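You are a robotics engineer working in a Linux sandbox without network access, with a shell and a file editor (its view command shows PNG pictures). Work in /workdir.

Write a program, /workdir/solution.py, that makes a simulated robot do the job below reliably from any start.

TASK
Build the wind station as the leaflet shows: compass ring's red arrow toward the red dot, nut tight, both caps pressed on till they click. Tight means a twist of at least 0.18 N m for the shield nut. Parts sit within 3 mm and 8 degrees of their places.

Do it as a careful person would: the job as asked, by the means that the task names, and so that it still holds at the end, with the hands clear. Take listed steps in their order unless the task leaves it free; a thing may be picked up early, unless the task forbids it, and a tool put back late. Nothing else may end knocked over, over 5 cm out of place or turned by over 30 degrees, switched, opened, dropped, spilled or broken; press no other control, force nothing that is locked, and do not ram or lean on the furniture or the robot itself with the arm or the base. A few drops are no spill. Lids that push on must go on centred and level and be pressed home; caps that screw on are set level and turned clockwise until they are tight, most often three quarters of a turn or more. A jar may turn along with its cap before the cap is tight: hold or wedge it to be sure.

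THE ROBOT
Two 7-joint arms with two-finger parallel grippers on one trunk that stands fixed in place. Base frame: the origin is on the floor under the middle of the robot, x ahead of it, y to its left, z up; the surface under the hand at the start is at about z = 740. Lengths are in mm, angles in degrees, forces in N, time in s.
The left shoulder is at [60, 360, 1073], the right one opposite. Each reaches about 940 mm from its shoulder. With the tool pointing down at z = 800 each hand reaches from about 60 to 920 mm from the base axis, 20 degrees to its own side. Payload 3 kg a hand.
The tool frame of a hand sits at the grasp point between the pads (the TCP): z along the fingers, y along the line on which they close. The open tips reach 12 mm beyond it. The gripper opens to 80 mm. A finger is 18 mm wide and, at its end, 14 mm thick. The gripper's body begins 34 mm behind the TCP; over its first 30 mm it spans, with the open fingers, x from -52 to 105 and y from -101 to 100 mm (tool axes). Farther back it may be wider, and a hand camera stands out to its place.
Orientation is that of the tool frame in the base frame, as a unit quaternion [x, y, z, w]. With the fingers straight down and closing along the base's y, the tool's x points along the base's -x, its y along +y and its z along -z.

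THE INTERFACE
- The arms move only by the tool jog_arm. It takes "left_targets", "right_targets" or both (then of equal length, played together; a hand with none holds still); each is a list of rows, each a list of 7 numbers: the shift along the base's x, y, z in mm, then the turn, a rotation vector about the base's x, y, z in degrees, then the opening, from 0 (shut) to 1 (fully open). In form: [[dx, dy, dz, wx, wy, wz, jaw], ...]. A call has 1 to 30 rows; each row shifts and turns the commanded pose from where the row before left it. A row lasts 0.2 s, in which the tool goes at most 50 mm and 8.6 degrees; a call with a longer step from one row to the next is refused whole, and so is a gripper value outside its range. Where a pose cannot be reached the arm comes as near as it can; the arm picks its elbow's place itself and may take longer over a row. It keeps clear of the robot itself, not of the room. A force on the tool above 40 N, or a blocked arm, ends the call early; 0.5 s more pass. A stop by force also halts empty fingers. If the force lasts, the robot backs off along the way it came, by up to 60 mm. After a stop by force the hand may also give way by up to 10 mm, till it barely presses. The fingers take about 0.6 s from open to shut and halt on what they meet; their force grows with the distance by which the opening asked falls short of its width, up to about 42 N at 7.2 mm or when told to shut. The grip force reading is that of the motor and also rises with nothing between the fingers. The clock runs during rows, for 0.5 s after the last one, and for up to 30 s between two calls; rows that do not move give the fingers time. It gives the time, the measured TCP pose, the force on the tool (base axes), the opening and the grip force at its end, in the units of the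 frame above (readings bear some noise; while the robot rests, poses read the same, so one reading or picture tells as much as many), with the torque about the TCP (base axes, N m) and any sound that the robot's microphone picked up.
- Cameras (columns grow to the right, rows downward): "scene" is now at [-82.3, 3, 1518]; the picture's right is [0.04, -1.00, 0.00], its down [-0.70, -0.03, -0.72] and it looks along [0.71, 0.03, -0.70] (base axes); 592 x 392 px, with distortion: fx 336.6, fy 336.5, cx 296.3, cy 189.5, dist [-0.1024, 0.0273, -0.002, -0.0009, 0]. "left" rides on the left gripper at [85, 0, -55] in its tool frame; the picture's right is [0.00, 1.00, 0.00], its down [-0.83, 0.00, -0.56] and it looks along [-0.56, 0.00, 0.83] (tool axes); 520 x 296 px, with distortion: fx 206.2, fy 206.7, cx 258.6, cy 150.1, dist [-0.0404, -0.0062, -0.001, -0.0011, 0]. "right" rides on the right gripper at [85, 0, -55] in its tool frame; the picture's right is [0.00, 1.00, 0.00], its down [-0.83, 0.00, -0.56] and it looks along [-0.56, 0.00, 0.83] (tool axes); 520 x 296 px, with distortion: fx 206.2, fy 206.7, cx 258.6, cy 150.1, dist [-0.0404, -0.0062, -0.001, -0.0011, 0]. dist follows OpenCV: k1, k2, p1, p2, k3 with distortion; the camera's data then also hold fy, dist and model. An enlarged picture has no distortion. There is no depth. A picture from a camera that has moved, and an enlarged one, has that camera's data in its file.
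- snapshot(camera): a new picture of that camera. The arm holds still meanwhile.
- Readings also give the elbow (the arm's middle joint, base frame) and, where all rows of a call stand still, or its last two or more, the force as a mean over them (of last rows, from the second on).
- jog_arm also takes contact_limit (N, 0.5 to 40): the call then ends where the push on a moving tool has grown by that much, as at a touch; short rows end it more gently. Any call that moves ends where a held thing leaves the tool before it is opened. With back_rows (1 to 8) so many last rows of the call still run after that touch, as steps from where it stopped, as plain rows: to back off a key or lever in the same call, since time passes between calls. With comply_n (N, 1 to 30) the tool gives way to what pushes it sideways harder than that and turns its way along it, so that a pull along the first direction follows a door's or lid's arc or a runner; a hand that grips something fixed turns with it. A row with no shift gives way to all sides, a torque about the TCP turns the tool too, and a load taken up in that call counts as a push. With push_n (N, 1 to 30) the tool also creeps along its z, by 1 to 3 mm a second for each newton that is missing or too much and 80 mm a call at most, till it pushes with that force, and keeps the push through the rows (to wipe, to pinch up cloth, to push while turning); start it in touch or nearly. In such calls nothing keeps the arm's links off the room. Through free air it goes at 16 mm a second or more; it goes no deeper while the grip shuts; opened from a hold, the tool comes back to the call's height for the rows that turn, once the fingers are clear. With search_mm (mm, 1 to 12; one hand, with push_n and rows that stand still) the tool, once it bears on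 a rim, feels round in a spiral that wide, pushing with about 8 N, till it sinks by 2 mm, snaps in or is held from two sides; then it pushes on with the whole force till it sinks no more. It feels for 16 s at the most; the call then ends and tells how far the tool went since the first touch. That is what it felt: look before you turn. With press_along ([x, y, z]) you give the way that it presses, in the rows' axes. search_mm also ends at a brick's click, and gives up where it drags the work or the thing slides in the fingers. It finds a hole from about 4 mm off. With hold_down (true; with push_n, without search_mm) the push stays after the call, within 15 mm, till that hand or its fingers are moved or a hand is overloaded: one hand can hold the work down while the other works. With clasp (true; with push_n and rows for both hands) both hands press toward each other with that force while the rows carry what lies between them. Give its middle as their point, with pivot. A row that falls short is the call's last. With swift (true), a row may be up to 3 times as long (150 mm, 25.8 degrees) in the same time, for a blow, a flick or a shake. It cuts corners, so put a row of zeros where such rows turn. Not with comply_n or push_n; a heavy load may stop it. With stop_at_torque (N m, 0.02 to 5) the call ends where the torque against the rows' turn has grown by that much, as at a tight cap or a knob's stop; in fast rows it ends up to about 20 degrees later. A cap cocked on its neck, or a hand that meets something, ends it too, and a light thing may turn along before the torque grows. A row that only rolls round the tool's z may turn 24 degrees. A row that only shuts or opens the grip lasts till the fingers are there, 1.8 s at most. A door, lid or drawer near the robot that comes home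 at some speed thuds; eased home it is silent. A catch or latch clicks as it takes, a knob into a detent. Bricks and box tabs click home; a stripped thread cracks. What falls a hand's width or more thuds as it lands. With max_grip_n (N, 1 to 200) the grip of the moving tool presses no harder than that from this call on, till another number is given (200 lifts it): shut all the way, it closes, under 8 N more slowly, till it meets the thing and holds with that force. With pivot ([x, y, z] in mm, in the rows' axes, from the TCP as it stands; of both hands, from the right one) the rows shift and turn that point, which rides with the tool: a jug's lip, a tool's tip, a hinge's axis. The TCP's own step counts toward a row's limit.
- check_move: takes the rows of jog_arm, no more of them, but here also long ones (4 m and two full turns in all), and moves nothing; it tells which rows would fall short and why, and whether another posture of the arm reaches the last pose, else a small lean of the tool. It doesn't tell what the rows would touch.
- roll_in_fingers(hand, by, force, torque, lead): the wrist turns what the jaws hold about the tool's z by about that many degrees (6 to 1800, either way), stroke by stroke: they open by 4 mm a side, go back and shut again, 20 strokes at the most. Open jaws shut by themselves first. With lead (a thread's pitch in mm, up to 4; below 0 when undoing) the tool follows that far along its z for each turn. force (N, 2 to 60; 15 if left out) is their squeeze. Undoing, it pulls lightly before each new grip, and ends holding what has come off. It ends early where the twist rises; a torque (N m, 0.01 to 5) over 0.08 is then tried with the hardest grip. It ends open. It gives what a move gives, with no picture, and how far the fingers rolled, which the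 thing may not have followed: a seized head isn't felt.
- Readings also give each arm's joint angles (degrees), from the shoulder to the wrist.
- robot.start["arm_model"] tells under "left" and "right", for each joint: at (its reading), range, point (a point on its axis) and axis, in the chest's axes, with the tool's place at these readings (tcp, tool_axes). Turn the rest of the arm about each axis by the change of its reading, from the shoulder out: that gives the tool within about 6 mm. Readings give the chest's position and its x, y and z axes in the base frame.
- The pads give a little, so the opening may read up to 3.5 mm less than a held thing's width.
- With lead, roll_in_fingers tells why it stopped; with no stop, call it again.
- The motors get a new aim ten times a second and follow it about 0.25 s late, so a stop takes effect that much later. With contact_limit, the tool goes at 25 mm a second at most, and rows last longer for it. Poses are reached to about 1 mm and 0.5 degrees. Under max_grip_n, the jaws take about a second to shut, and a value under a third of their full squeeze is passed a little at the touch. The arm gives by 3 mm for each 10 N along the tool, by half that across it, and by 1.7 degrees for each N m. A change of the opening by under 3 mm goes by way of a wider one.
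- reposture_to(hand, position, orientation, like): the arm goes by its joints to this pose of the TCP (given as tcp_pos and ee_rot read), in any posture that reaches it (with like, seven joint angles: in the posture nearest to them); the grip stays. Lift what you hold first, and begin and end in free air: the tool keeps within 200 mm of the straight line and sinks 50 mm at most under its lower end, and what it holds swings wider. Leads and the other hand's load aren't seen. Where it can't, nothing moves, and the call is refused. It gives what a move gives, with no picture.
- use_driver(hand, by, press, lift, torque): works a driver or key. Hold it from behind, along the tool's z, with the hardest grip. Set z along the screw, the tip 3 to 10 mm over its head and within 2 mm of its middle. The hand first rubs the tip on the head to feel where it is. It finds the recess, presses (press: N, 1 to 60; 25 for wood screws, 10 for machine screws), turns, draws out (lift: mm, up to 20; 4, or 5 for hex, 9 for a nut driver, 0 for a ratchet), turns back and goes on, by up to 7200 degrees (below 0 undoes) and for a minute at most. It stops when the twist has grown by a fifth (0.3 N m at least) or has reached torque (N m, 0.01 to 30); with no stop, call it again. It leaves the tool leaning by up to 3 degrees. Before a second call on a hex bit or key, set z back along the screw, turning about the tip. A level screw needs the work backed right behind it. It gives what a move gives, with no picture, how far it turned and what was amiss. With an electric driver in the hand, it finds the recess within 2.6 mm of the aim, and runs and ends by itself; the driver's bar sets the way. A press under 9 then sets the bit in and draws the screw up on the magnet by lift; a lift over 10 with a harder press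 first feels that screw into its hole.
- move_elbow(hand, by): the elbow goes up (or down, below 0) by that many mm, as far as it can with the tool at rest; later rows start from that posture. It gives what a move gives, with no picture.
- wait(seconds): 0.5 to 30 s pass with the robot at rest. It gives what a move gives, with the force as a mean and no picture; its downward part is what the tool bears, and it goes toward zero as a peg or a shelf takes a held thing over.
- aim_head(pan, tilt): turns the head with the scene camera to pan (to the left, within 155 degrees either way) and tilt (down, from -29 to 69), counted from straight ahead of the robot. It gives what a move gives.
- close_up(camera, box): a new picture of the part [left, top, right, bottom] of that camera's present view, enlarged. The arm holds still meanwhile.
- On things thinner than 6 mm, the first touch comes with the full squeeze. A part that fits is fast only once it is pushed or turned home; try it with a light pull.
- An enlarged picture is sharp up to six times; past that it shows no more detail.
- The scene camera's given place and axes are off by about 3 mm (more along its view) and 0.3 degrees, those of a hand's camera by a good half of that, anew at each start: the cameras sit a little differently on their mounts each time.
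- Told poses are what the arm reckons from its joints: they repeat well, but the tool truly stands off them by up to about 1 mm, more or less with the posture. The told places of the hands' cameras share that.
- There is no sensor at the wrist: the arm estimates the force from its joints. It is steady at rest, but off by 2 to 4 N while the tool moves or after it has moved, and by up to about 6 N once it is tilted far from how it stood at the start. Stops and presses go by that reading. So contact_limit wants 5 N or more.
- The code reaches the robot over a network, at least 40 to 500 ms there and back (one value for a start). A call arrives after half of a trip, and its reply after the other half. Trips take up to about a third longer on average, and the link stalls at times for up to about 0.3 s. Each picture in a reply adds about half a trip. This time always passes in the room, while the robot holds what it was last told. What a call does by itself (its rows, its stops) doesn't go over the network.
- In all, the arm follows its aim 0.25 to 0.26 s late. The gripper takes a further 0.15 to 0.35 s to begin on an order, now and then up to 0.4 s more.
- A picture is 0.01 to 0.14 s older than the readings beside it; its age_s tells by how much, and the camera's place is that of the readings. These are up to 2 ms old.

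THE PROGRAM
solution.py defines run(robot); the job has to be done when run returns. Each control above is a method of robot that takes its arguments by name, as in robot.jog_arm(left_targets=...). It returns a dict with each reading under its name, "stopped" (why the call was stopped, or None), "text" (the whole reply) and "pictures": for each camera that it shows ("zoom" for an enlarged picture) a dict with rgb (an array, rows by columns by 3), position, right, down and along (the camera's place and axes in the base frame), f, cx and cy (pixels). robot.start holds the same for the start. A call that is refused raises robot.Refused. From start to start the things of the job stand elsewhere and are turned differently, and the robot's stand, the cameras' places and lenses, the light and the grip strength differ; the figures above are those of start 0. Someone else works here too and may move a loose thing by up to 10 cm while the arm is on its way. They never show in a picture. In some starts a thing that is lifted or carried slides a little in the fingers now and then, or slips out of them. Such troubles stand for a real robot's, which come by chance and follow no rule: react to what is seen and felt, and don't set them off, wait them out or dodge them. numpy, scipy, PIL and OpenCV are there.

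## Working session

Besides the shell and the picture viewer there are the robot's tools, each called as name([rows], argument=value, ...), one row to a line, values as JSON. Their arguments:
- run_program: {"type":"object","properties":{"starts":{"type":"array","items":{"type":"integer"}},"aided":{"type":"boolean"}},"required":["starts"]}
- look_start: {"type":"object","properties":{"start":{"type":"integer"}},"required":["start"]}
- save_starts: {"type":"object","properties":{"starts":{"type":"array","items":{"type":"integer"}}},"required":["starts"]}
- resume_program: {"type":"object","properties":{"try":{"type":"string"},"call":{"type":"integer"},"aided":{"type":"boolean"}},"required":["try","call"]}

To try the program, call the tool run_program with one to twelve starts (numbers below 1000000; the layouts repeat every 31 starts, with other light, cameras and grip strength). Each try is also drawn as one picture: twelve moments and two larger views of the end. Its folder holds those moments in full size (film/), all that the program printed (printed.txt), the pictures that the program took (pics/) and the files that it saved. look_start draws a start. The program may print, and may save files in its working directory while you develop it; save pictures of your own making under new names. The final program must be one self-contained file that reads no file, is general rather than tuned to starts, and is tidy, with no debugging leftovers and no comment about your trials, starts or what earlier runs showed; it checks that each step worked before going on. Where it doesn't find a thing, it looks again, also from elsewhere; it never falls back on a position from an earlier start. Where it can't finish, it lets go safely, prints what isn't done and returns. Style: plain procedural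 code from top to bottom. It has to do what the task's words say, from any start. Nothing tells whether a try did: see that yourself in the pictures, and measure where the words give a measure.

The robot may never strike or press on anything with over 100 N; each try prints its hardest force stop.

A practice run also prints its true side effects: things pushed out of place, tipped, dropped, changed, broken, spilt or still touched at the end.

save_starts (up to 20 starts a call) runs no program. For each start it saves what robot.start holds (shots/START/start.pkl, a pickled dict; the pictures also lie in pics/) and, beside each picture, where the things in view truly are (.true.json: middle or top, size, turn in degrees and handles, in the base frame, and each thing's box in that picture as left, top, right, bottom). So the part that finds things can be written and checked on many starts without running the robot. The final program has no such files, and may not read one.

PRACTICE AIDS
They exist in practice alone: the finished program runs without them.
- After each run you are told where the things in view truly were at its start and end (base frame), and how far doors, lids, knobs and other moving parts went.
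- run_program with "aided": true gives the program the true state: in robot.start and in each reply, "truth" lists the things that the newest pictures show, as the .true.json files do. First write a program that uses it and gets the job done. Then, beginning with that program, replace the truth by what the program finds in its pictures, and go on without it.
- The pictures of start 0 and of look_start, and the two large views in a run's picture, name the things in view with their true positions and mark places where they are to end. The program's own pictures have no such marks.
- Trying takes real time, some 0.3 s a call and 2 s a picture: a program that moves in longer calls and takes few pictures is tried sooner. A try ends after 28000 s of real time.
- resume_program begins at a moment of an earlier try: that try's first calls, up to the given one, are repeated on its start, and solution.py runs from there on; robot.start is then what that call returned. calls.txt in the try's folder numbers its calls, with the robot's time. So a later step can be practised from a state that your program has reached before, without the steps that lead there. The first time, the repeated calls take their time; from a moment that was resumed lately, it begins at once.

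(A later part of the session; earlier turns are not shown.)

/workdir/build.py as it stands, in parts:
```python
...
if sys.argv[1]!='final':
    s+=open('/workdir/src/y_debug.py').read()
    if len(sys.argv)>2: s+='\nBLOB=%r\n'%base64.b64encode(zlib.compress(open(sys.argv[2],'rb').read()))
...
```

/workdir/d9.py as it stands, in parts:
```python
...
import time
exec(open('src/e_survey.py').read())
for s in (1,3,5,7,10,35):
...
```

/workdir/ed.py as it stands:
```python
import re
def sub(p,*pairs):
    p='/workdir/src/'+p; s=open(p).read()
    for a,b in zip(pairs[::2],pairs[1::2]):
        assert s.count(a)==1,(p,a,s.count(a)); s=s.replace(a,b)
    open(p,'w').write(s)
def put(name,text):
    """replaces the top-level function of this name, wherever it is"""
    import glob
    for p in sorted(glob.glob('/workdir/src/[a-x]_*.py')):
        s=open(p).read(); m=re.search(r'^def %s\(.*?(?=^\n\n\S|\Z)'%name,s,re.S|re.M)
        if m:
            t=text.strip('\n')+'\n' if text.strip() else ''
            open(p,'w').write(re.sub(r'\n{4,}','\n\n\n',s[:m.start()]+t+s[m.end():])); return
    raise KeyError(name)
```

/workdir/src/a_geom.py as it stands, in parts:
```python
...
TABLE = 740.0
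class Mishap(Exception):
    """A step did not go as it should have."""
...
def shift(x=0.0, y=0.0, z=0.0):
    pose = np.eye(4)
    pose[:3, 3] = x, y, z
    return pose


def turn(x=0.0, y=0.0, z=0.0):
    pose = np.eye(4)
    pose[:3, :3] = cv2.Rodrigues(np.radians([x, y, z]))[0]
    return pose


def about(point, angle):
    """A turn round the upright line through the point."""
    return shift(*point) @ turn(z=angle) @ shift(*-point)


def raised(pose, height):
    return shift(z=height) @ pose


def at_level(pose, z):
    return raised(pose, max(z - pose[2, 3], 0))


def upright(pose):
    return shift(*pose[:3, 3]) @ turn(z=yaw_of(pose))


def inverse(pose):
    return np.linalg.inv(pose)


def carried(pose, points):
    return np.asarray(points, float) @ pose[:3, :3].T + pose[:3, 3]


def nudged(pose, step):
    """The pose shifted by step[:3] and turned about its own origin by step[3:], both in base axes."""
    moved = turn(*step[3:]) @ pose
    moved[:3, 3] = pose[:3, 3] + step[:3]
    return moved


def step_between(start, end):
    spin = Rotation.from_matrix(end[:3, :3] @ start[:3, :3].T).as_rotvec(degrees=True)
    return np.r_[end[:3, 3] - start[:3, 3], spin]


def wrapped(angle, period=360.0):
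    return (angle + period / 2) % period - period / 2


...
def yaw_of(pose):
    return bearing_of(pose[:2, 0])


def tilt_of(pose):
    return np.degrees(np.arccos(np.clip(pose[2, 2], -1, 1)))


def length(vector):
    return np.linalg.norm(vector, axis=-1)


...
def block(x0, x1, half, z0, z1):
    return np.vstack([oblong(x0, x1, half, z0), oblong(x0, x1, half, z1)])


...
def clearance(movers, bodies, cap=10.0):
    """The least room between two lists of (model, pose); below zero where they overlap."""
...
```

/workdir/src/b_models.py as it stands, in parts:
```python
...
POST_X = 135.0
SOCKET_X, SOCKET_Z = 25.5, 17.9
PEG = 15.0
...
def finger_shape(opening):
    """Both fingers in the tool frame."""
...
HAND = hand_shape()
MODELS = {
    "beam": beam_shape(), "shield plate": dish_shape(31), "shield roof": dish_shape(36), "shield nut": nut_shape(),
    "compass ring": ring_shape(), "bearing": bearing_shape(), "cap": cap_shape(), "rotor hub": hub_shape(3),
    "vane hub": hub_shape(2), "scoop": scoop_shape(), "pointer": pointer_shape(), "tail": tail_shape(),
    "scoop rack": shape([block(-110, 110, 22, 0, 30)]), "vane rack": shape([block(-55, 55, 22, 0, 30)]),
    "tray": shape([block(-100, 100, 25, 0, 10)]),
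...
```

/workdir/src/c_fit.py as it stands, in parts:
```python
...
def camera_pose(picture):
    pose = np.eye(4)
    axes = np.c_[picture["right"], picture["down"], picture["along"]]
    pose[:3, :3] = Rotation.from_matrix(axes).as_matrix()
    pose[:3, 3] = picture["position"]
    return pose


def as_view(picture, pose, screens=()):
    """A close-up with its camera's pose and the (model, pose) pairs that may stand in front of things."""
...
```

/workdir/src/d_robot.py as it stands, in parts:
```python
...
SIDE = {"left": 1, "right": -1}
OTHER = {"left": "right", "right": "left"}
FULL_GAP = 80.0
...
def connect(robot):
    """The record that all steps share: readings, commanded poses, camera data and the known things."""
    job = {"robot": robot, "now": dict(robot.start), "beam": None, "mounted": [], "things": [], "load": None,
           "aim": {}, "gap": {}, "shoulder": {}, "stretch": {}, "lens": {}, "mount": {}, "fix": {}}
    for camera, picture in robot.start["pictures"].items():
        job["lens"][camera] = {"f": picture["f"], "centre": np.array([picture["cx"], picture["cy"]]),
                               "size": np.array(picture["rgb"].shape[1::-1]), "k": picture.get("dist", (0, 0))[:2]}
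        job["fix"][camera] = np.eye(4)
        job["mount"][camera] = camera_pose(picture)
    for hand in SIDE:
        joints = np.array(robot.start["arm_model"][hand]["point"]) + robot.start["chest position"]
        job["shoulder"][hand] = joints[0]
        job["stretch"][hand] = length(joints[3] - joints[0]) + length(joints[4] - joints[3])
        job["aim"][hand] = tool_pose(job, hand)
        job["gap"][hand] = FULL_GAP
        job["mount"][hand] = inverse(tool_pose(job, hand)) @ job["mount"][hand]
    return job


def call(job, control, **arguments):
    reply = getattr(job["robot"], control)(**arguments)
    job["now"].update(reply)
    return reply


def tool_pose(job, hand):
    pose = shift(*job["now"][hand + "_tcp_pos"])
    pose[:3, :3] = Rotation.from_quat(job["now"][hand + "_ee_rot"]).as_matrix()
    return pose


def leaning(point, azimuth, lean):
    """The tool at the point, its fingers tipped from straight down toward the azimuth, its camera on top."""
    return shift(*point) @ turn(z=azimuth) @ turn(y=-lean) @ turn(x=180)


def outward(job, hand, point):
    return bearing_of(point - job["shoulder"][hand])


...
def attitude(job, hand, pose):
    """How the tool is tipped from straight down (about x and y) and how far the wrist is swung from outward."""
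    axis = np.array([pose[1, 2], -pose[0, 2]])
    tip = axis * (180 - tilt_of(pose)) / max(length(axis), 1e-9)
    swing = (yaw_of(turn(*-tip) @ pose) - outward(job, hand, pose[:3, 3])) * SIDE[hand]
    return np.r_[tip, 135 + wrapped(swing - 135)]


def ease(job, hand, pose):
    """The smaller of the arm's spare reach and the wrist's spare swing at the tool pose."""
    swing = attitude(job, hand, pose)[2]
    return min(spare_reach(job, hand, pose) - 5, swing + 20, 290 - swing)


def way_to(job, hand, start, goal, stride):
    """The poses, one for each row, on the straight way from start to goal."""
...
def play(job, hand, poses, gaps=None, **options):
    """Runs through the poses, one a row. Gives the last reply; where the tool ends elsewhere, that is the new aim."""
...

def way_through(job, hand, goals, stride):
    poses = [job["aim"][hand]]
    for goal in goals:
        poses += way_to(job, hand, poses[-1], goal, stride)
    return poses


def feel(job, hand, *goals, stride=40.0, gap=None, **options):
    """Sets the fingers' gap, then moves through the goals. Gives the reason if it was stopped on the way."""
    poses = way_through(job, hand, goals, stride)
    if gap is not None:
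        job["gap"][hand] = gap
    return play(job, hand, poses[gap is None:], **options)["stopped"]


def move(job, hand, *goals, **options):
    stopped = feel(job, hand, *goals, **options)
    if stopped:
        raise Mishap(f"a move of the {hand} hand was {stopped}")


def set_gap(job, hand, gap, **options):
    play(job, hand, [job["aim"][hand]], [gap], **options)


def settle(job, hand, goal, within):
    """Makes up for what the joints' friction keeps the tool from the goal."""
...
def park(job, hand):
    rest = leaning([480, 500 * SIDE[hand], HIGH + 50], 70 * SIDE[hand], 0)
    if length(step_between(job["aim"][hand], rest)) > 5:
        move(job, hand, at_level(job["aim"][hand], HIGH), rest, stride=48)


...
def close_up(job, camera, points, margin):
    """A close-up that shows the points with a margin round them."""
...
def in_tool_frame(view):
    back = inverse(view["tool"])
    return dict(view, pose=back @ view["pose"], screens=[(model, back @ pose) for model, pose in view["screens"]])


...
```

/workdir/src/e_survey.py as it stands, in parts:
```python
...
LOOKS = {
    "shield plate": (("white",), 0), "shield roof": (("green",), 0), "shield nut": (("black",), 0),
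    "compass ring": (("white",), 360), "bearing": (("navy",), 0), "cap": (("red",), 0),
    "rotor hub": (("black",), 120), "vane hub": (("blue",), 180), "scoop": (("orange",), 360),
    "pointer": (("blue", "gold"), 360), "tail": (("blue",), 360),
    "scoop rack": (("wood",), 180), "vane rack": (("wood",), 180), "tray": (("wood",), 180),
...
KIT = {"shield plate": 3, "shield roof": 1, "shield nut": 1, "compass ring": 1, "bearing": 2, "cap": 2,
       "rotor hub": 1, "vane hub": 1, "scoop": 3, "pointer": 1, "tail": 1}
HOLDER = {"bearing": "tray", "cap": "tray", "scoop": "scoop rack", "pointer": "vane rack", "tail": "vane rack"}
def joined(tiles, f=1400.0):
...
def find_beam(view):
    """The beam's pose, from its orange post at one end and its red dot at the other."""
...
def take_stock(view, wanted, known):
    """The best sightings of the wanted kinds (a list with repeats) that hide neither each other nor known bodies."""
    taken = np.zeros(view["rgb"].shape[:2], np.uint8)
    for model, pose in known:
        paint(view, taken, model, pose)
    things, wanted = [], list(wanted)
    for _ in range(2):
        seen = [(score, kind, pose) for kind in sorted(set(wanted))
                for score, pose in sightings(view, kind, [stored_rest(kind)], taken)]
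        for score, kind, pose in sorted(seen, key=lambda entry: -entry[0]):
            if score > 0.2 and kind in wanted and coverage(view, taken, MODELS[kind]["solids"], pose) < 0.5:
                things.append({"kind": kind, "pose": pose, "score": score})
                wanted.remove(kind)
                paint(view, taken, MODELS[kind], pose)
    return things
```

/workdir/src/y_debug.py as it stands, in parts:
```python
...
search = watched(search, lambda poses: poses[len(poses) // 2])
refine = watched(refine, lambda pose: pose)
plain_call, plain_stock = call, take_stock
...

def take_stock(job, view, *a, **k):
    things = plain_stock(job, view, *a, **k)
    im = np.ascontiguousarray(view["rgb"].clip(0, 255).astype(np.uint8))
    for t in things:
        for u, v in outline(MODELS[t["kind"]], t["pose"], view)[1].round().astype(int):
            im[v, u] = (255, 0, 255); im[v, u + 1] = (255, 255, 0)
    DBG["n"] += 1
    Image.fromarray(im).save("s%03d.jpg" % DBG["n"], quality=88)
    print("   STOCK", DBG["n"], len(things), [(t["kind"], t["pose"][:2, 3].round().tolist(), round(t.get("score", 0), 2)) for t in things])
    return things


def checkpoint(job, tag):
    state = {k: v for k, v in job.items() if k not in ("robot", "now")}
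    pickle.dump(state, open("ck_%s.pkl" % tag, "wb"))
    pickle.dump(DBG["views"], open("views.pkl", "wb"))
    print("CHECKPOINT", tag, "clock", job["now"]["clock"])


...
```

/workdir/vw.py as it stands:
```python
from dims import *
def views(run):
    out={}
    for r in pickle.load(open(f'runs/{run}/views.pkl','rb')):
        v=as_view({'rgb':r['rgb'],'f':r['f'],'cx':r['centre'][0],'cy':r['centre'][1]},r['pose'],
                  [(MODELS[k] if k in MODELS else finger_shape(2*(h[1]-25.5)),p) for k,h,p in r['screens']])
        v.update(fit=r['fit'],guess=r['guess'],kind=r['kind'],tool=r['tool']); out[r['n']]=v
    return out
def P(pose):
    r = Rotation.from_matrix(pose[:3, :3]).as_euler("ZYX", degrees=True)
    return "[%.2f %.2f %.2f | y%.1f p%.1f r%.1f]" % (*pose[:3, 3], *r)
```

```bash
cd /workdir && python3 - <<'E'
from ed import *
sub('e_survey.py','''    things, wanted = [], list(wanted)
    for _ in range(2):
''','''    things, wanted, before = [], list(wanted), -1
    while len(things) > before:
        before = len(things)
''')
E
cat > src/f_handle.py <<'E'
# ---------------------------------------------------------------- what is where

def without(things, *but):
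    return [thing for thing in things if not any(thing is other for other in but)]


def of_kind(things, *kinds):
    return [thing for thing in things if thing["kind"] in kinds]


def station(job):
    return [job["beam"]] + job["mounted"]


def as_bodies(things, change=np.eye(4)):
    return [(MODELS[thing["kind"]], change @ thing["pose"]) for thing in things]


def obstacles(job, *but):
    return as_bodies(without(station(job) + job["things"], *but))


def hand_bodies(pose, gap):
    return [(HAND, pose), (finger_shape(round(gap)), pose)]


def load_bodies(job, pose):
    return [(MODELS[job["load"]["kind"]], pose @ job["load"]["held"])] if job["load"] else []


def displace(things, change):
    for thing in things:
        thing["pose"] = change @ thing["pose"]


def travel(job, hand, goal, gap=None):
    """Takes the hand to the goal on the lowest way that keeps it and its load clear of all known things."""
    park(job, OTHER[hand])
    start, bodies, opening = job["aim"][hand], obstacles(job), gap or job["now"][hand + "_width"]
    for level in range(55 if job["load"] else 95, 216, 20):
        first, last = at_level(start, TABLE + level), at_level(goal, TABLE + level)
        if all(clearance(hand_bodies(pose, opening) + load_bodies(job, pose), bodies) > 8
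               for pose in way_to(job, hand, first, last, 15)):
            break
    move(job, hand, first, last, goal, gap=gap)


def look_at(job, hand, thing, span, spread, turns=(0,), heights=(0,), points=None):
    """Fits a thing anew to a close-up from the hand. Gives its pose and the share of its edges that were found."""
    model = MODELS[thing["kind"]]
    points = carried(thing["pose"], model["corners"] if points is None else points)
    view = close_up(job, hand, points, span + 2)
    view["screens"] += load_bodies(job, view["tool"]) + [
        (other, raised(pose, -1.2)) for other, pose in obstacles(job, thing)
        if length(pose[:3, 3] - points.mean(0)) < other["radius"] + 110]
    poses = [nudged(thing["pose"], [0, 0, height, 0, 0, angle]) for angle in turns for height in heights]
    return search(model, poses, view, span, spread)


def follow(job, hand, things, *arguments, **options):
    """Looks at the first of the things, and moves all of them as it has moved. Gives that change."""
    pose, support = look_at(job, hand, things[0], *arguments, **options)
    if support < 0.33:
        raise Mishap(f"the {things[0]['kind']} is not where it was")
    change = pose @ inverse(things[0]["pose"])
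    displace(things, change)
    return change


def measure_beam(job):
    """Fits the beam to two views of the right hand's camera, and sets the head camera right by it."""
    beam, views = job["beam"]["pose"], []
    for post in (POST_X, 0):
        spot = carried(beam, [post, -75, 165])
        travel(job, "right", leaning(spot, outward(job, "right", spot), 35), FULL_GAP)
        views.append(close_up(job, "right", carried(beam, block(post - 40, post + 40, 45, 24, 70)), 12))
        views[-1]["screens"] += as_bodies(job["mounted"])
    pose, _ = search(MODELS["beam"], [beam], views[0], 18, (9, 9, 0, 0, 0, 1))
    pose, support = refine(MODELS["beam"], pose, views, (3, 3, 1, 0, 0, 1), 2.0)
    if support < 0.33:
        raise Mishap("the hand's camera does not find the base")
    displace(station(job), pose @ inverse(beam))
    error = shift(*(pose - beam)[:2, 3])
    displace(job["things"], error)
    job["fix"]["scene"] = inverse(job["mount"]["scene"]) @ error @ job["mount"]["scene"] @ job["fix"]["scene"]
    job["beam"]["measured"] = True


def survey(job):
    """Parks the arms, and finds the beam and all that is not mounted yet with the head camera."""
    for hand in SIDE:
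        park(job, hand)
    view = joined([close_up(job, "scene", [[x, y, TABLE]], 140) for x in (670, 920) for y in (350, -30, -410)])
    pose, support = None, 0
    if job["beam"]:
        pose, support = search(MODELS["beam"], [job["beam"]["pose"]], dict(view, screens=as_bodies(job["mounted"])),
                               4, (4, 4, 0, 0, 0, 0))
    if support < 0.35:
        pose, support = find_beam(view)
        if support < 0.25:
            raise Mishap("the base is not in sight")
        if job["beam"]:
            displace(job["mounted"], pose @ inverse(job["beam"]["pose"]))
        job["beam"] = {"kind": "beam", "pose": pose, "measured": False}
    known = as_bodies(station(job))
    wanted = [kind for kind in KIT for _ in range(KIT[kind] - len(of_kind(job["mounted"], kind)))]
    job["things"] = take_stock(view, wanted, known) + take_stock(view, set(HOLDER.values()), known)
    if not job["beam"]["measured"]:
        measure_beam(job)


# ---------------------------------------------------------------- picking and placing

PINCH = np.array([-5.5, 0.0, 8.8])
ANY = range(0, 360, 15)
# For each kind: the point of it (x, z) that the fingertips pinch, its width there, the hand's leans in order of
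# choice, the turns about its axis at which it can be gripped, and those at which it may sit.
GRIPS = {
    "shield plate": ((0, 15.5), 19, (34,), ANY, ANY), "shield roof": ((0, 15.5), 19, (28, 22, 36), ANY, ANY),
    "shield nut": ((0, 9.5), 29.5, (30, 22), ANY, ANY), "compass ring": ((0, 5.8), 58, (35, 31), ANY, [0]),
    "bearing": ((0, 4.8), 22, (22, 14), ANY, ANY), "cap": ((0, 6.5), 21, (18, 24), ANY, ANY),
    "rotor hub": ((-SOCKET_X - 3.5, 6.5), 16.7, (15, 8), [60, 180, 300], ANY),
    "vane hub": ((0, 15), 18.7, (20, 14), [0, 180], ANY),
    "scoop": ((-3, 5.8), 12.8, (27,), [0], [0]), "pointer": ((-3, 5.8), 12.8, (21,), [0], [0]),
    "tail": ((-3, 5.8), 12.8, (21,), [0], [0]),
}


def grip_pose(kind, angle, lean=None):
    """The tool in the frame of a part that it holds."""
    (x, z), _, leans, _, _ = GRIPS[kind]
    return turn(z=angle) @ leaning([x, 0, z], 0, leans[0] if lean is None else lean) @ shift(*-PINCH)


def merit(job, hand, pose, gap, bodies):
    """How good a tool pose is to come down on; below zero where it is out of reach or touches something."""
    margin = min(ease(job, hand, pose), ease(job, hand, raised(pose, 60)), 8)
    for height in (0, 15, 30):
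        if margin > 0:
            margin = clearance(hand_bodies(raised(pose, height), gap), bodies, margin)
    return margin * (1 - abs(attitude(job, hand, pose)[2] - 5) / 1000)


def plan_grip(job, hand, part, seat, lean):
    """The best way to bring the part to its seat: its merit, the tool in the part's frame, and the seat as turned."""
    kind, bodies = part["kind"], obstacles(job, part)
    _, width, _, grip_turns, seat_turns = GRIPS[kind]
    pairs = [(angle, (angle + step) % 360) for angle in grip_turns for step in seat_turns]
    picks = {angle: merit(job, hand, upright(part["pose"]) @ grip_pose(kind, angle, lean), width + 14, bodies)
             for angle in grip_turns}
    places = {end: merit(job, hand, raised(seat, 4) @ grip_pose(kind, end, lean), width + 8, bodies)
              for end in {end for _, end in pairs}}
    angle, end = max(pairs, key=lambda pair: sorted([picks[pair[0]], places[pair[1]]]))
    return min(picks[angle], places[end]), grip_pose(kind, angle, lean), seat @ turn(z=end - angle)


def choose_grip(job, hands, parts, seat):
    for hand in hands:
        for part in parts:
            for lean in GRIPS[part["kind"]][2]:
                value, grip, turned_seat = plan_grip(job, hand, part, seat, lean)
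                if value > 0.5:
                    return hand, part, grip, turned_seat
    raise Mishap("no part of this kind lies where a hand can grip it")


def holds(job, hand, kind):
    return -4 < job["now"][hand + "_width"] - GRIPS[kind][1] < 1.5


def pick(job, hand, part, grip):
    kind = part["kind"]
    opening, period = GRIPS[kind][1] + 14, LOOKS[kind][1]
    travel(job, hand, raised(upright(part["pose"]) @ grip, 50), FULL_GAP)
    follow(job, hand, [part], 10, (5, 5, 0.3, 0, 0, 5 * (period > 0)), range(-8, 9, 4) if period else (0,))
    goal = upright(part["pose"]) @ grip
    move(job, hand, goal, gap=opening, stride=5, contact_limit=9)
    settle(job, hand, goal, 0.9)
    set_gap(job, hand, 0)
    if not holds(job, hand, kind):
        set_gap(job, hand, opening)
        raise Mishap(f"the fingers missed the {kind}")
    job["things"] = without(job["things"], part)
    job["load"] = dict(part, hand=hand, held=inverse(tool_pose(job, hand)) @ part["pose"])
    move(job, hand, raised(job["aim"][hand], 26), stride=7)


def check_load(job, hand):
    """Finds from a close-up how the part sits between the fingers."""
    load = job["load"]
    model = MODELS[load["kind"]]
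    view = in_tool_frame(close_up(job, hand, carried(tool_pose(job, hand) @ load["held"], model["corners"]), 4))
    held, support = search(model, [load["held"]], view, 2, (1, 1, 1, 0.3, 2, 0.5))
    if support < 0.33:
        raise Mishap(f"the {load['kind']} does not sit in the fingers as it should")
    load["held"] = held


def line_up(job, hand, seat, entry, hub):
    """Carries the load to just over its seat. Gives the seat and the tool pose for it, as the camera sees them."""
    over = raised(seat @ inverse(job["load"]["held"]), entry + 14)
    travel(job, hand, shift(*carried(turn(z=yaw_of(over)), [-20, -32, 12] if hub else [-48, 0, 0])) @ over)
    if hub:
        seat = follow(job, hand, on_hub(job, hub), 3, (1, 1, 0, 0, 0, 5), range(-9, 10, 3)) @ seat
    else:
        post = carried(inverse(job["beam"]["pose"]), seat[:3, 3])[0]
        seat = follow(job, hand, station(job), 8, (5, 5, 0, 0, 0, 0.3), points=block(post - 12, post + 12, 12, 70, 108)) @ seat
    move(job, hand, raised(seat @ inverse(job["load"]["held"]), entry + 8), stride=20)
    check_load(job, hand)
    return seat, seat @ inverse(job["load"]["held"])


def lower(job, hand, goal, entry):
    """Lets the load down onto its pin or into its socket; entry is the height over the goal at which they meet."""
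    move(job, hand, raised(goal, entry + 2.5), stride=6)
    settle(job, hand, raised(goal, entry + 2.5), 0.45)
    for _ in range(4):
        aim, height = job["aim"][hand], tool_pose(job, hand)[2, 3] - goal[2, 3]
        if height < 1.5:
            return
        slow = np.clip(height - entry + 4, 0, height)
        depths = np.r_[np.arange(1.5, slow, 1.5), np.linspace(slow, height, int((height - slow) / 4) + 2), height]
        stopped = play(job, hand, [raised(aim, -depth) for depth in depths], contact_limit=8)["stopped"]
        if stopped and tool_pose(job, hand)[2, 3] > goal[2, 3] + entry - 3:
            play(job, hand, [job["aim"][hand]] * 3, search_mm=2.5, push_n=6, press_along=[0, 0, -1])
            job["aim"][hand] = tool_pose(job, hand)
    raise Mishap(f"the {job['load']['kind']} does not go down to its seat")


def release(job, hand, seat):
    part = {"kind": job["load"]["kind"], "pose": seat}
    job["load"] = None
    move(job, hand, raised(job["aim"][hand], 22), gap=GRIPS[part["kind"]][1] + 9, stride=8)
    move(job, hand, raised(job["aim"][hand], 25), gap=FULL_GAP)
    return part


def is_seated(job, hand, part):
    period = LOOKS[part["kind"]][1]
    pose, support = look_at(job, hand, part, 2.5, (0.5, 0.5, 3, 1, 1, 5 * (period > 0)),
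                            range(-8, 9, 4) if period else (0,), (-2, 0, 2, 5))
    error = step_between(part["pose"], pose)
    return support > 0.33 and abs(error[2]) < 2.2 and length(error[3:5]) < 6
E
cat > src/g_build.py <<'E'
# ---------------------------------------------------------------- nut and caps

NUT_START, NUT_HOME = 109.3, 102.0


def tighten(job, hand, nut):
    """Turns the nut down stroke by stroke, till it sits on the roof and stops two strokes running."""
    stops = 0
    for stroke in range(60):
        if stroke % 6 == 0 or stops:
            change = follow(job, hand, [nut], 2.5, (2, 2, 2, 0, 0, 0))
            displace(without(station(job), nut), shift(*change[:2, 3]))
        height = nut["pose"][2, 3] - job["beam"]["pose"][2, 3]
        if stops >= 2 and height < NUT_HOME + 1.5:
            return
        axis = shift(*nut["pose"][:3, 3])
        arc = [axis @ grip_pose("shield nut", outward(job, hand, axis[:3, 3]) - angle, 34)
               for angle in np.arange(-9, 10) * 8.3]
        arc = [pose for pose in arc if ease(job, hand, pose) > 2]
        move(job, hand, arc[0], gap=38, stride=10)
        settle(job, hand, arc[0], 1.1)
        if play(job, hand, [job["aim"][hand]] + arc[1:], [0] * len(arc), stop_at_torque=0.27)["stopped"]:
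            stops += 1
            call(job, "wait", seconds=0.5)
            set_gap(job, hand, 38)
            call(job, "wait", seconds=0.5)
        else:
            stops = 0
    raise Mishap("the nut does not come tight")


def press_cap(job, hand):
    for force in (13, 18, 23):
        if job["heard"]:
            return
        play(job, hand, [job["aim"][hand]] * 6, push_n=force, press_along=[0, 0, -1])
        job["aim"][hand] = tool_pose(job, hand)
    if not job["heard"]:
        raise Mishap("the cap does not click")


# ---------------------------------------------------------------- hubs and racks

HUB = {"scoop": "rotor hub", "pointer": "vane hub", "tail": "vane hub"}


def on_hub(job, hub):
    return [hub] + [thing for thing in job["mounted"] if HUB.get(thing["kind"]) == hub["kind"]]


def sight_hub(job, hand, hub):
    axis, period = hub["pose"][:3, 3], LOOKS[hub["kind"]][1]
    azimuth = outward(job, hand, axis)
    travel(job, hand, leaning(axis + carried(turn(z=azimuth), [-40, 0, 85]), azimuth, 28), FULL_GAP)
    follow(job, hand, on_hub(job, hub), 3, (2, 2, 0, 0, 0, 5), range(-period // 2, period // 2, 5))


def turn_hub(job, hand, hub, yaw, within):
    """Turns a hub to the yaw by straddling the socket on the robot's side and leading it round."""
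    period = LOOKS[hub["kind"]][1]
    for _ in range(6):
        axis, by = hub["pose"][:3, 3], wrapped(yaw - yaw_of(hub["pose"]))
        if abs(by) < within:
            return
        azimuth, best = outward(job, hand, axis), 180 - np.clip(by / 2, -30, 30)
        first = best + wrapped(yaw_of(hub["pose"]) - azimuth - best, period)
        last = np.clip(first + by, 72, 288)
        arc = [leaning(axis + carried(turn(z=azimuth + angle), [27, 0, 22]), azimuth, 14) @ turn(z=-angle)
               for angle in np.linspace(first, last, int(abs(last - first) / 7) + 2)]
        travel(job, hand, raised(arc[0], 32), 32)
        move(job, hand, arc[0], stride=5, contact_limit=9)
        play(job, hand, arc + arc[-1:] * 2, [19.5] * (len(arc) + 2))
        move(job, hand, raised(arc[-1], 65), gap=32, stride=15)
        displace(on_hub(job, hub), about(axis, last - first))
        follow(job, hand, on_hub(job, hub), 3, (2, 2, 0, 0, 0, 5), range(-period // 2, period // 2, 5))
    raise Mishap(f"the {hub['kind']} does not stay where it is turned")


def free_socket(job, hand, hub, kind):
    """The seat of an empty socket that faces away from the arm; the hub is turned if none does."""
    options = []
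    for angle in range(0, 360, LOOKS[hub["kind"]][1]):
        socket = turn(z=angle) @ shift(SOCKET_X, 0, SOCKET_Z)
        seat = hub["pose"] @ socket
        if all(length(seat[:2, 3] - thing["pose"][:2, 3]) > 10 for thing in on_hub(job, hub)):
            if ease(job, hand, seat @ grip_pose(kind, 0)) > 8:
                return seat
            options.append((wrapped(outward(job, hand, seat[:3, 3]) + 10 * SIDE[hand] - yaw_of(seat)), socket))
    by, socket = min(options, key=lambda option: abs(option[0]))
    turn_hub(job, hand, hub, yaw_of(hub["pose"]) + by, 15)
    return hub["pose"] @ socket


def in_rack(job, rack):
    """The parts that stand in the rack, nearest first."""
    spots = [(carried(inverse(rack["pose"]), thing["pose"][:3, 3]), thing) for thing in job["things"]
             if HOLDER.get(thing["kind"]) == rack["kind"]]
    return [thing for (x, y, z), thing in sorted(spots, key=lambda entry: entry[0][0])
            if abs(x) < MODELS[rack["kind"]]["high"][0] and abs(y) < 8 and z > 25]


def rack_grip(hand, rack, head, lean):
    """The tool in a rack's frame, one finger on its near end and one behind the head at x = head; and their gap."""
    end = -MODELS[rack["kind"]]["high"][0]
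    span, sine, cosine = head + 6.4 - end, np.sin(np.radians(lean)), np.cos(np.radians(lean))
    drop = (span * sine + 7) / cosine
    gap = span * cosine + drop * sine
    return leaning([end, 0, 41 - drop], 0, lean) @ shift(gap / 2, 0, -12) @ turn(z=-90 * SIDE[hand]), gap


def plan_slide(job, hand, rack):
    """The least slide that brings a rack's parts in reach: the grip, its gap, and the rack at each end of the line."""
    parts, start = in_rack(job, rack), rack["pose"]
    bodies = obstacles(job, rack, *parts)
    head = carried(inverse(start), parts[0]["pose"][:3, 3])[0]
    grips = [rack_grip(hand, rack, head, lean) for lean in (10, 15, 20, 25, 30)]
    for aside, twist in ((0, 0), (12, 0), (12, 6), (24, 0), (24, 6), (24, 12), (30, 18)):
        home = start @ shift(y=aside * SIDE[hand]) @ turn(z=-twist * SIDE[hand])
        for grip, gap in [entry for entry in grips if min(ease(job, hand, pose @ entry[0]) for pose in (start, home)) > 4][:1]:
            for way in range(0, 320, 15):
                near = home @ shift(-way)
                change = near @ inverse(start)
                moving = as_bodies([rack] + parts, change)
                if clearance(moving + hand_bodies(near @ grip, gap + 12), bodies) < 6:
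                    break
                if all(merit(job, hand, change @ upright(part["pose"]) @ grip_pose(part["kind"], 0), 27, bodies) > 6.5
                       for part in parts[::-1]):
                    return grip, gap, home, near
    raise Mishap(f"the {rack['kind']} cannot be slid into reach")


def come_to_rack(job, hand, rack, grip, gap):
    travel(job, hand, raised(rack["pose"] @ grip, 70), FULL_GAP)
    follow(job, hand, [rack] + in_rack(job, rack), 10, (5, 5, 0, 0, 0, 5), range(-8, 9, 2))
    move(job, hand, raised(rack["pose"] @ grip, 35), gap=gap + 12)
    move(job, hand, rack["pose"] @ grip, stride=5, contact_limit=9)


def leave_rack(job, hand, rack, grip, gap, pose):
    group = [rack] + in_rack(job, rack)
    displace(group, pose @ inverse(rack["pose"]))
    move(job, hand, raised(job["aim"][hand], 70), gap=gap + 12, stride=15)
    follow(job, hand, group, 18, (5, 5, 0, 0, 0, 5), range(-14, 15, 2))


def fetch_rack(job, hand, rack):
    """Slides a rack nearer if the hand cannot take all its parts where it stands."""
    rack["pose"] = rack["pose"] @ turn(z=180 * (abs(yaw_of(rack["pose"])) > 90))
    parts = in_rack(job, rack)
    bodies = obstacles(job, rack, *parts)
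    if all(merit(job, hand, upright(part["pose"]) @ grip_pose(part["kind"], 0), 27, bodies) > 2 for part in parts):
        return
    grip, gap, home, near = plan_slide(job, hand, rack)
    come_to_rack(job, hand, rack, grip, gap)
    job["homes"][rack["kind"]] = grip, gap, home
    move(job, hand, home @ grip, near @ grip, gap=gap - 3, stride=10)
    leave_rack(job, hand, rack, grip, gap, near)


def return_rack(job, hand, kind):
    """Pushes a rack back to where it was fetched from."""
    if kind in job["homes"]:
        rack, = of_kind(job["things"], kind)
        grip, gap, home = job["homes"][kind]
        come_to_rack(job, hand, rack, grip, gap)
        move(job, hand, home @ grip, gap=gap, stride=10)
        leave_rack(job, hand, rack, grip, gap, home)
        print("RACK", step_between(home, rack["pose"]).round(1))


# ---------------------------------------------------------------- the leaflet

# For each kind: the height of its seat over the table, and by how much it is higher when it meets its pin or socket.
SEATS = {"shield plate": (25, 86), "shield roof": (79, 32), "shield nut": (NUT_START, 6.7), "compass ring": (38, 28),
         "bearing": (66, 42), "rotor hub": (73, 35), "vane hub": (73, 35), "cap": (98, 10)}
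PLATE_PITCH = 18.0


def mount(job, hand, kind, post):
    hub = None
    if kind in HUB:
        hub, = of_kind(job["mounted"], HUB[kind])
        for rack in of_kind(job["things"], HOLDER[kind]):
            fetch_rack(job, hand, rack)
        seat, entry = free_socket(job, hand, hub, kind), PEG
    else:
        below = PLATE_PITCH * len(of_kind(job["mounted"], kind)) * (kind == "shield plate")
        seat = job["beam"]["pose"] @ shift(post, 0, SEATS[kind][0] + below) @ turn(z=-90)
        entry = SEATS[kind][1] - below
    parts = sorted(of_kind(job["things"], kind), key=lambda part: length(part["pose"][:3, 3] - job["shoulder"][hand]))
    hand, part, grip, seat = choose_grip(job, [hand] if post else [hand, OTHER[hand]], parts, seat)
    pick(job, hand, part, grip)
    seat, goal = line_up(job, hand, seat, 70 if kind == "compass ring" else entry, hub)
    job["heard"] = []
    lower(job, hand, raised(goal, 3 * (kind == "cap")), entry - 3 * (kind == "cap"))
    if kind == "cap":
        press_cap(job, hand)
    part = release(job, hand, seat)
    if not is_seated(job, hand, part):
        print("NOT SEATED", kind)
    job["mounted"].append(part)
    if kind in HUB.values():
        follow(job, hand, [part], 2, (1, 1, 0, 0, 0, 5), range(-30, 31, 5))


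def align_hub(job, hand, kind, yaw, period):
    hub, = of_kind(job["mounted"], kind)
    arm = on_hub(job, hub)[1]
    by = wrapped(yaw_of(job["beam"]["pose"]) + yaw - yaw_of(arm["pose"]), period)
    turn_hub(job, hand, hub, yaw_of(hub["pose"]) + by, 3)
E
python3 - <<'E'
from ed import *
sub('d_robot.py','''    job["now"].update(reply)
''','''    job["now"].update(reply)
    job["heard"] += [reply["heard"]] if reply.get("heard") else []
''','''"load": None,
           "aim"''','''"load": None,
           "heard": [], "homes": {}, "aim"''')
put('way_through','''
def way_through(job, hand, goals, stride):
    """The poses from the present aim through the goals, with a rest at each corner."""
    poses = [job["aim"][hand]]
    for goal in goals:
        if length(step_between(poses[-1], goal)) > 0.15:
            poses += way_to(job, hand, poses[-1], goal, stride) + [goal]
    return poses
''')
put('feel','''
def feel(job, hand, *goals, stride=40.0, gap=None, **options):
    """Sets the fingers' gap, then moves through the goals. Gives the reason if it was stopped on the way."""
    poses = way_through(job, hand, goals, stride)
    if gap in (None, job["gap"][hand]):
        poses, gap = poses[1:], job["gap"][hand]
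    return play(job, hand, poses, [gap] * len(poses), **options)["stopped"] if poses else None
''')
sub('y_debug.py','def take_stock(job, view, *a, **k):','def take_stock(view, *a, **k):','plain_stock(job, view, *a, **k)','plain_stock(view, *a, **k)','round(t.get("score", 0), 2)','round(float(t.get("score", 0)), 2)')
E
cat >> src/y_debug.py <<'E'


plain_choose, plain_lower, plain_seated, plain_slide = choose_grip, lower, is_seated, plan_slide


def choose_grip(job, *a):
    hand, part, grip, seat = plain_choose(job, *a)
    print("PLAN", hand, part["kind"], P(part["pose"] @ grip), P(seat @ grip))
    return hand, part, grip, seat


def lower(job, hand, goal, entry):
    print("GOAL", P(goal))
    try:
        plain_lower(job, hand, goal, entry)
    finally:
        print("PART", P(inverse(job["beam"]["pose"]) @ tool_pose(job, hand) @ job["load"]["held"]))


def plan_slide(job, hand, rack):
    r = plain_slide(job, hand, rack)
    print("DRAG", P(rack["pose"]), P(r[2]), P(r[3]), P(r[0]), r[1])
    return r


def mark(job, tag):
    call(job, "wait", seconds=0.5)
    checkpoint(job, tag)
E
cat > d12.py <<'E'
from vw import *
import time
for f in 'd_robot e_survey f_handle g_build'.split(): exec(open('src/%s.py'%f).read())
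class R: pass
def fake(s):
    r=R(); r.start=pickle.load(open(f'shots/{s%31}/start.pkl','rb')); job=connect(r)
    if s==0:
        ck=pickle.load(open('runs/013_start0/ck_ready.pkl','rb')); job['beam']=ck['beam']; job['things']=ck['things']; return job
    LL=pickle.load(open(f'runs/008_start{s}/log.pkl','rb')); v=joined([as_view(p,camera_pose(p)) for p in LL[:3]])
    T,q=find_beam(v); job['beam']={'kind':'beam','pose':T}; B=as_bodies(station(job))
    job['things']=take_stock(v,[k for k in KIT for _ in range(KIT[k])],B)+take_stock(v,('tray','scoop rack','vane rack'),B); return job
for s in (0,1,3,5,7,10,35):
    job=fake(s); t0=time.time(); o=[]
    for hand,kind,post in [('right','shield plate',0)]*3+[('right','shield roof',0),('right','shield nut',0),('right','compass ring',135),('right','bearing',135),('left','bearing',-135),('left','rotor hub',-135),('right','vane hub',135),('right','cap',135),('left','cap',-135)]:
        below = PLATE_PITCH * len(of_kind(job["mounted"], kind)) * (kind == "shield plate")
        seat = job["beam"]["pose"] @ shift(post, 0, SEATS[kind][0] + below) @ turn(z=-90)
        part = sorted(of_kind(job["things"], kind), key=lambda part: length(part["pose"][:3, 3] - job["shoulder"][hand]))[0]
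        v,g,seat=plan_grip(job,hand,part,seat,GRIPS[kind][2][0]); o.append('%s %.1f (%.0f,%.0f)'%(kind[-5:],v,yaw_of(part['pose']@g),yaw_of(seat@g)))
        job['things']=without(job['things'],part); job['mounted'].append({'kind':kind,'pose':seat})
    print(s,len(job['things']),'; '.join(o))
    for hand,k in (('left','scoop rack'),('right','vane rack')):
        rack,=of_kind(job['things'],k); rack["pose"] = rack["pose"] @ turn(z=180 * (abs(yaw_of(rack["pose"])) > 90))
        try:
            g,gap,home,near=plan_slide(job,hand,rack); print('    ',k,P(rack['pose']),step_between(rack['pose'],home)[[0,1,5]].round(),near[:2,3].round(),round(180-tilt_of(g)),round(gap,1),'start clear',round(merit(job,hand,rack['pose']@g,gap+12,obstacles(job)),1))
        except Mishap as e: print('    ',e)
    print('    ',round(time.time()-t0,1))
E
python3 d12.py
```

```text
0 8 plate 4.0 (15,15); plate 4.0 (15,15); plate 8.0 (30,15);  roof 8.0 (0,15); d nut 7.9 (-15,15);  ring 4.1 (-120,15); aring 1.9 (30,-0); aring 1.9 (-15,-15); r hub 8.0 (-16,-15); e hub 7.4 (-80,15); cap 3.6 (15,15); cap 3.6 (-30,-15)
     scoop rack [783.25 297.10 740.00 | y11.8 p0.0 r0.0] [0. 0. 0.] [725. 285.] 10 43.9 start clear 4.6
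     vane rack [941.42 -268.24 740.00 | y-16.2 p0.0 r0.0] [ -3. -12.   6.] [ 717. -240.] 25 39.1 start clear 4.1
     0.8
1 8 plate 4.0 (15,15); plate 4.0 (15,15); plate 8.0 (30,15);  roof 8.0 (0,15); d nut 8.0 (0,15);  ring 4.1 (-128,15); aring 1.9 (30,0); aring 1.9 (-30,-15); r hub 7.9 (-25,-15); e hub 7.6 (-59,15); cap 3.6 (15,15); cap 3.6 (-30,-15)
     scoop rack [729.48 270.06 740.00 | y-7.3 p0.0 r0.0] [0. 0. 0.] [729. 270.] 10 43.5 start clear 4.7
     vane rack [888.35 -324.60 740.00 | y30.9 p0.0 r0.0] [0. 0. 0.] [ 850. -348.] 10 33.5 start clear 4.8
     0.7
3 8 plate 4.0 (15,15); plate 4.0 (15,15); plate 8.0 (30,15);  roof 8.0 (0,15); d nut 8.0 (-15,15);  ring 4.1 (-129,15); aring 1.9 (30,-0); aring 1.9 (-30,-15); r hub 7.2 (79,-15); e hub 7.4 (-74,15); cap 3.6 (15,15); cap 3.6 (-30,-15)
     scoop rack [831.88 293.46 740.00 | y2.9 p0.0 r0.0] [0. 0. 0.] [742. 289.] 10 43.7 start clear 4.7
     vane rack [877.15 -261.63 740.00 | y-11.1 p0.0 r0.0] [0. 0. 0.] [ 715. -230.] 10 34.1 start clear 4.6
     0.7
5 8 plate 4.0 (15,15); plate 4.0 (30,15); plate 8.0 (30,15);  roof 8.0 (0,15); d nut 8.0 (-15,15);  ring 4.1 (-133,15); aring 1.9 (30,0); aring 1.9 (-30,-15); r hub 7.3 (72,-15); e hub 7.4 (-73,15); cap 3.6 (15,15); cap 3.6 (-30,-15)
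     scoop rack [796.16 310.31 740.00 | y-29.1 p0.0 r0.0] [0. 0. 0.] [796. 310.] 10 43.8 start clear 4.9
     vane rack [877.47 -349.43 740.00 | y37.1 p0.0 r0.0] [0. 0. 0.] [ 854. -368.] 10 33.2 start clear 4.9
     0.6
7 8 plate 4.0 (15,15); plate 4.0 (15,15); plate 8.0 (30,15);  roof 8.0 (0,15); d nut 8.0 (-15,15);  ring 4.1 (-141,15); aring 1.9 (30,-0); aring 1.9 (-15,-15); r hub 7.2 (86,-15); e hub 7.5 (-59,15); cap 3.6 (15,15); cap 3.6 (-30,-15)
     scoop rack [886.02 306.98 740.00 | y27.3 p0.0 r0.0] [0. 0. 0.] [699. 211.] 10 44.0 start clear 4.5
     vane rack [882.15 -290.92 740.00 | y-2.5 p0.0 r0.0] [0. 0. 0.] [ 792. -287.] 10 34.5 start clear 4.6
     0.6
10 8 plate 4.0 (15,16); plate 4.0 (15,16); plate 8.0 (30,16);  roof 8.0 (0,16); d nut 8.0 (0,16);  ring 4.1 (-118,16); aring 1.9 (30,1); aring 1.9 (-15,-14); r hub 1.1 (-157,-14); e hub 7.4 (-72,16); cap 3.6 (15,16); cap 3.6 (-30,-14)
     scoop rack [785.80 303.76 740.00 | y9.9 p0.0 r0.0] [0. 0. 0.] [727. 293.] 10 43.7 start clear 4.7
     vane rack [857.62 -299.50 740.00 | y0.5 p0.0 r0.0] [0. 0. 0.] [ 798. -300.] 10 34.4 start clear 4.7
     0.6
35 8 plate 4.0 (15,15); plate 4.0 (15,15); plate 8.0 (30,15);  roof 8.0 (0,15); d nut 7.9 (15,15);  ring 4.1 (-126,15); aring 1.9 (30,0); aring 1.9 (-30,-15); r hub -0.5 (76,-15); e hub 7.2 (-88,15); cap 3.6 (15,15); cap 3.6 (-30,-15)
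     scoop rack [785.44 257.47 740.00 | y-9.8 p0.0 r0.0] [0. 0. 0.] [756. 263.] 10 43.3 start clear 4.7
     vane rack [895.78 -360.33 740.00 | y11.2 p0.0 r0.0] [0. 0. 0.] [ 822. -375.] 10 33.9 start clear 4.8
     0.6
```

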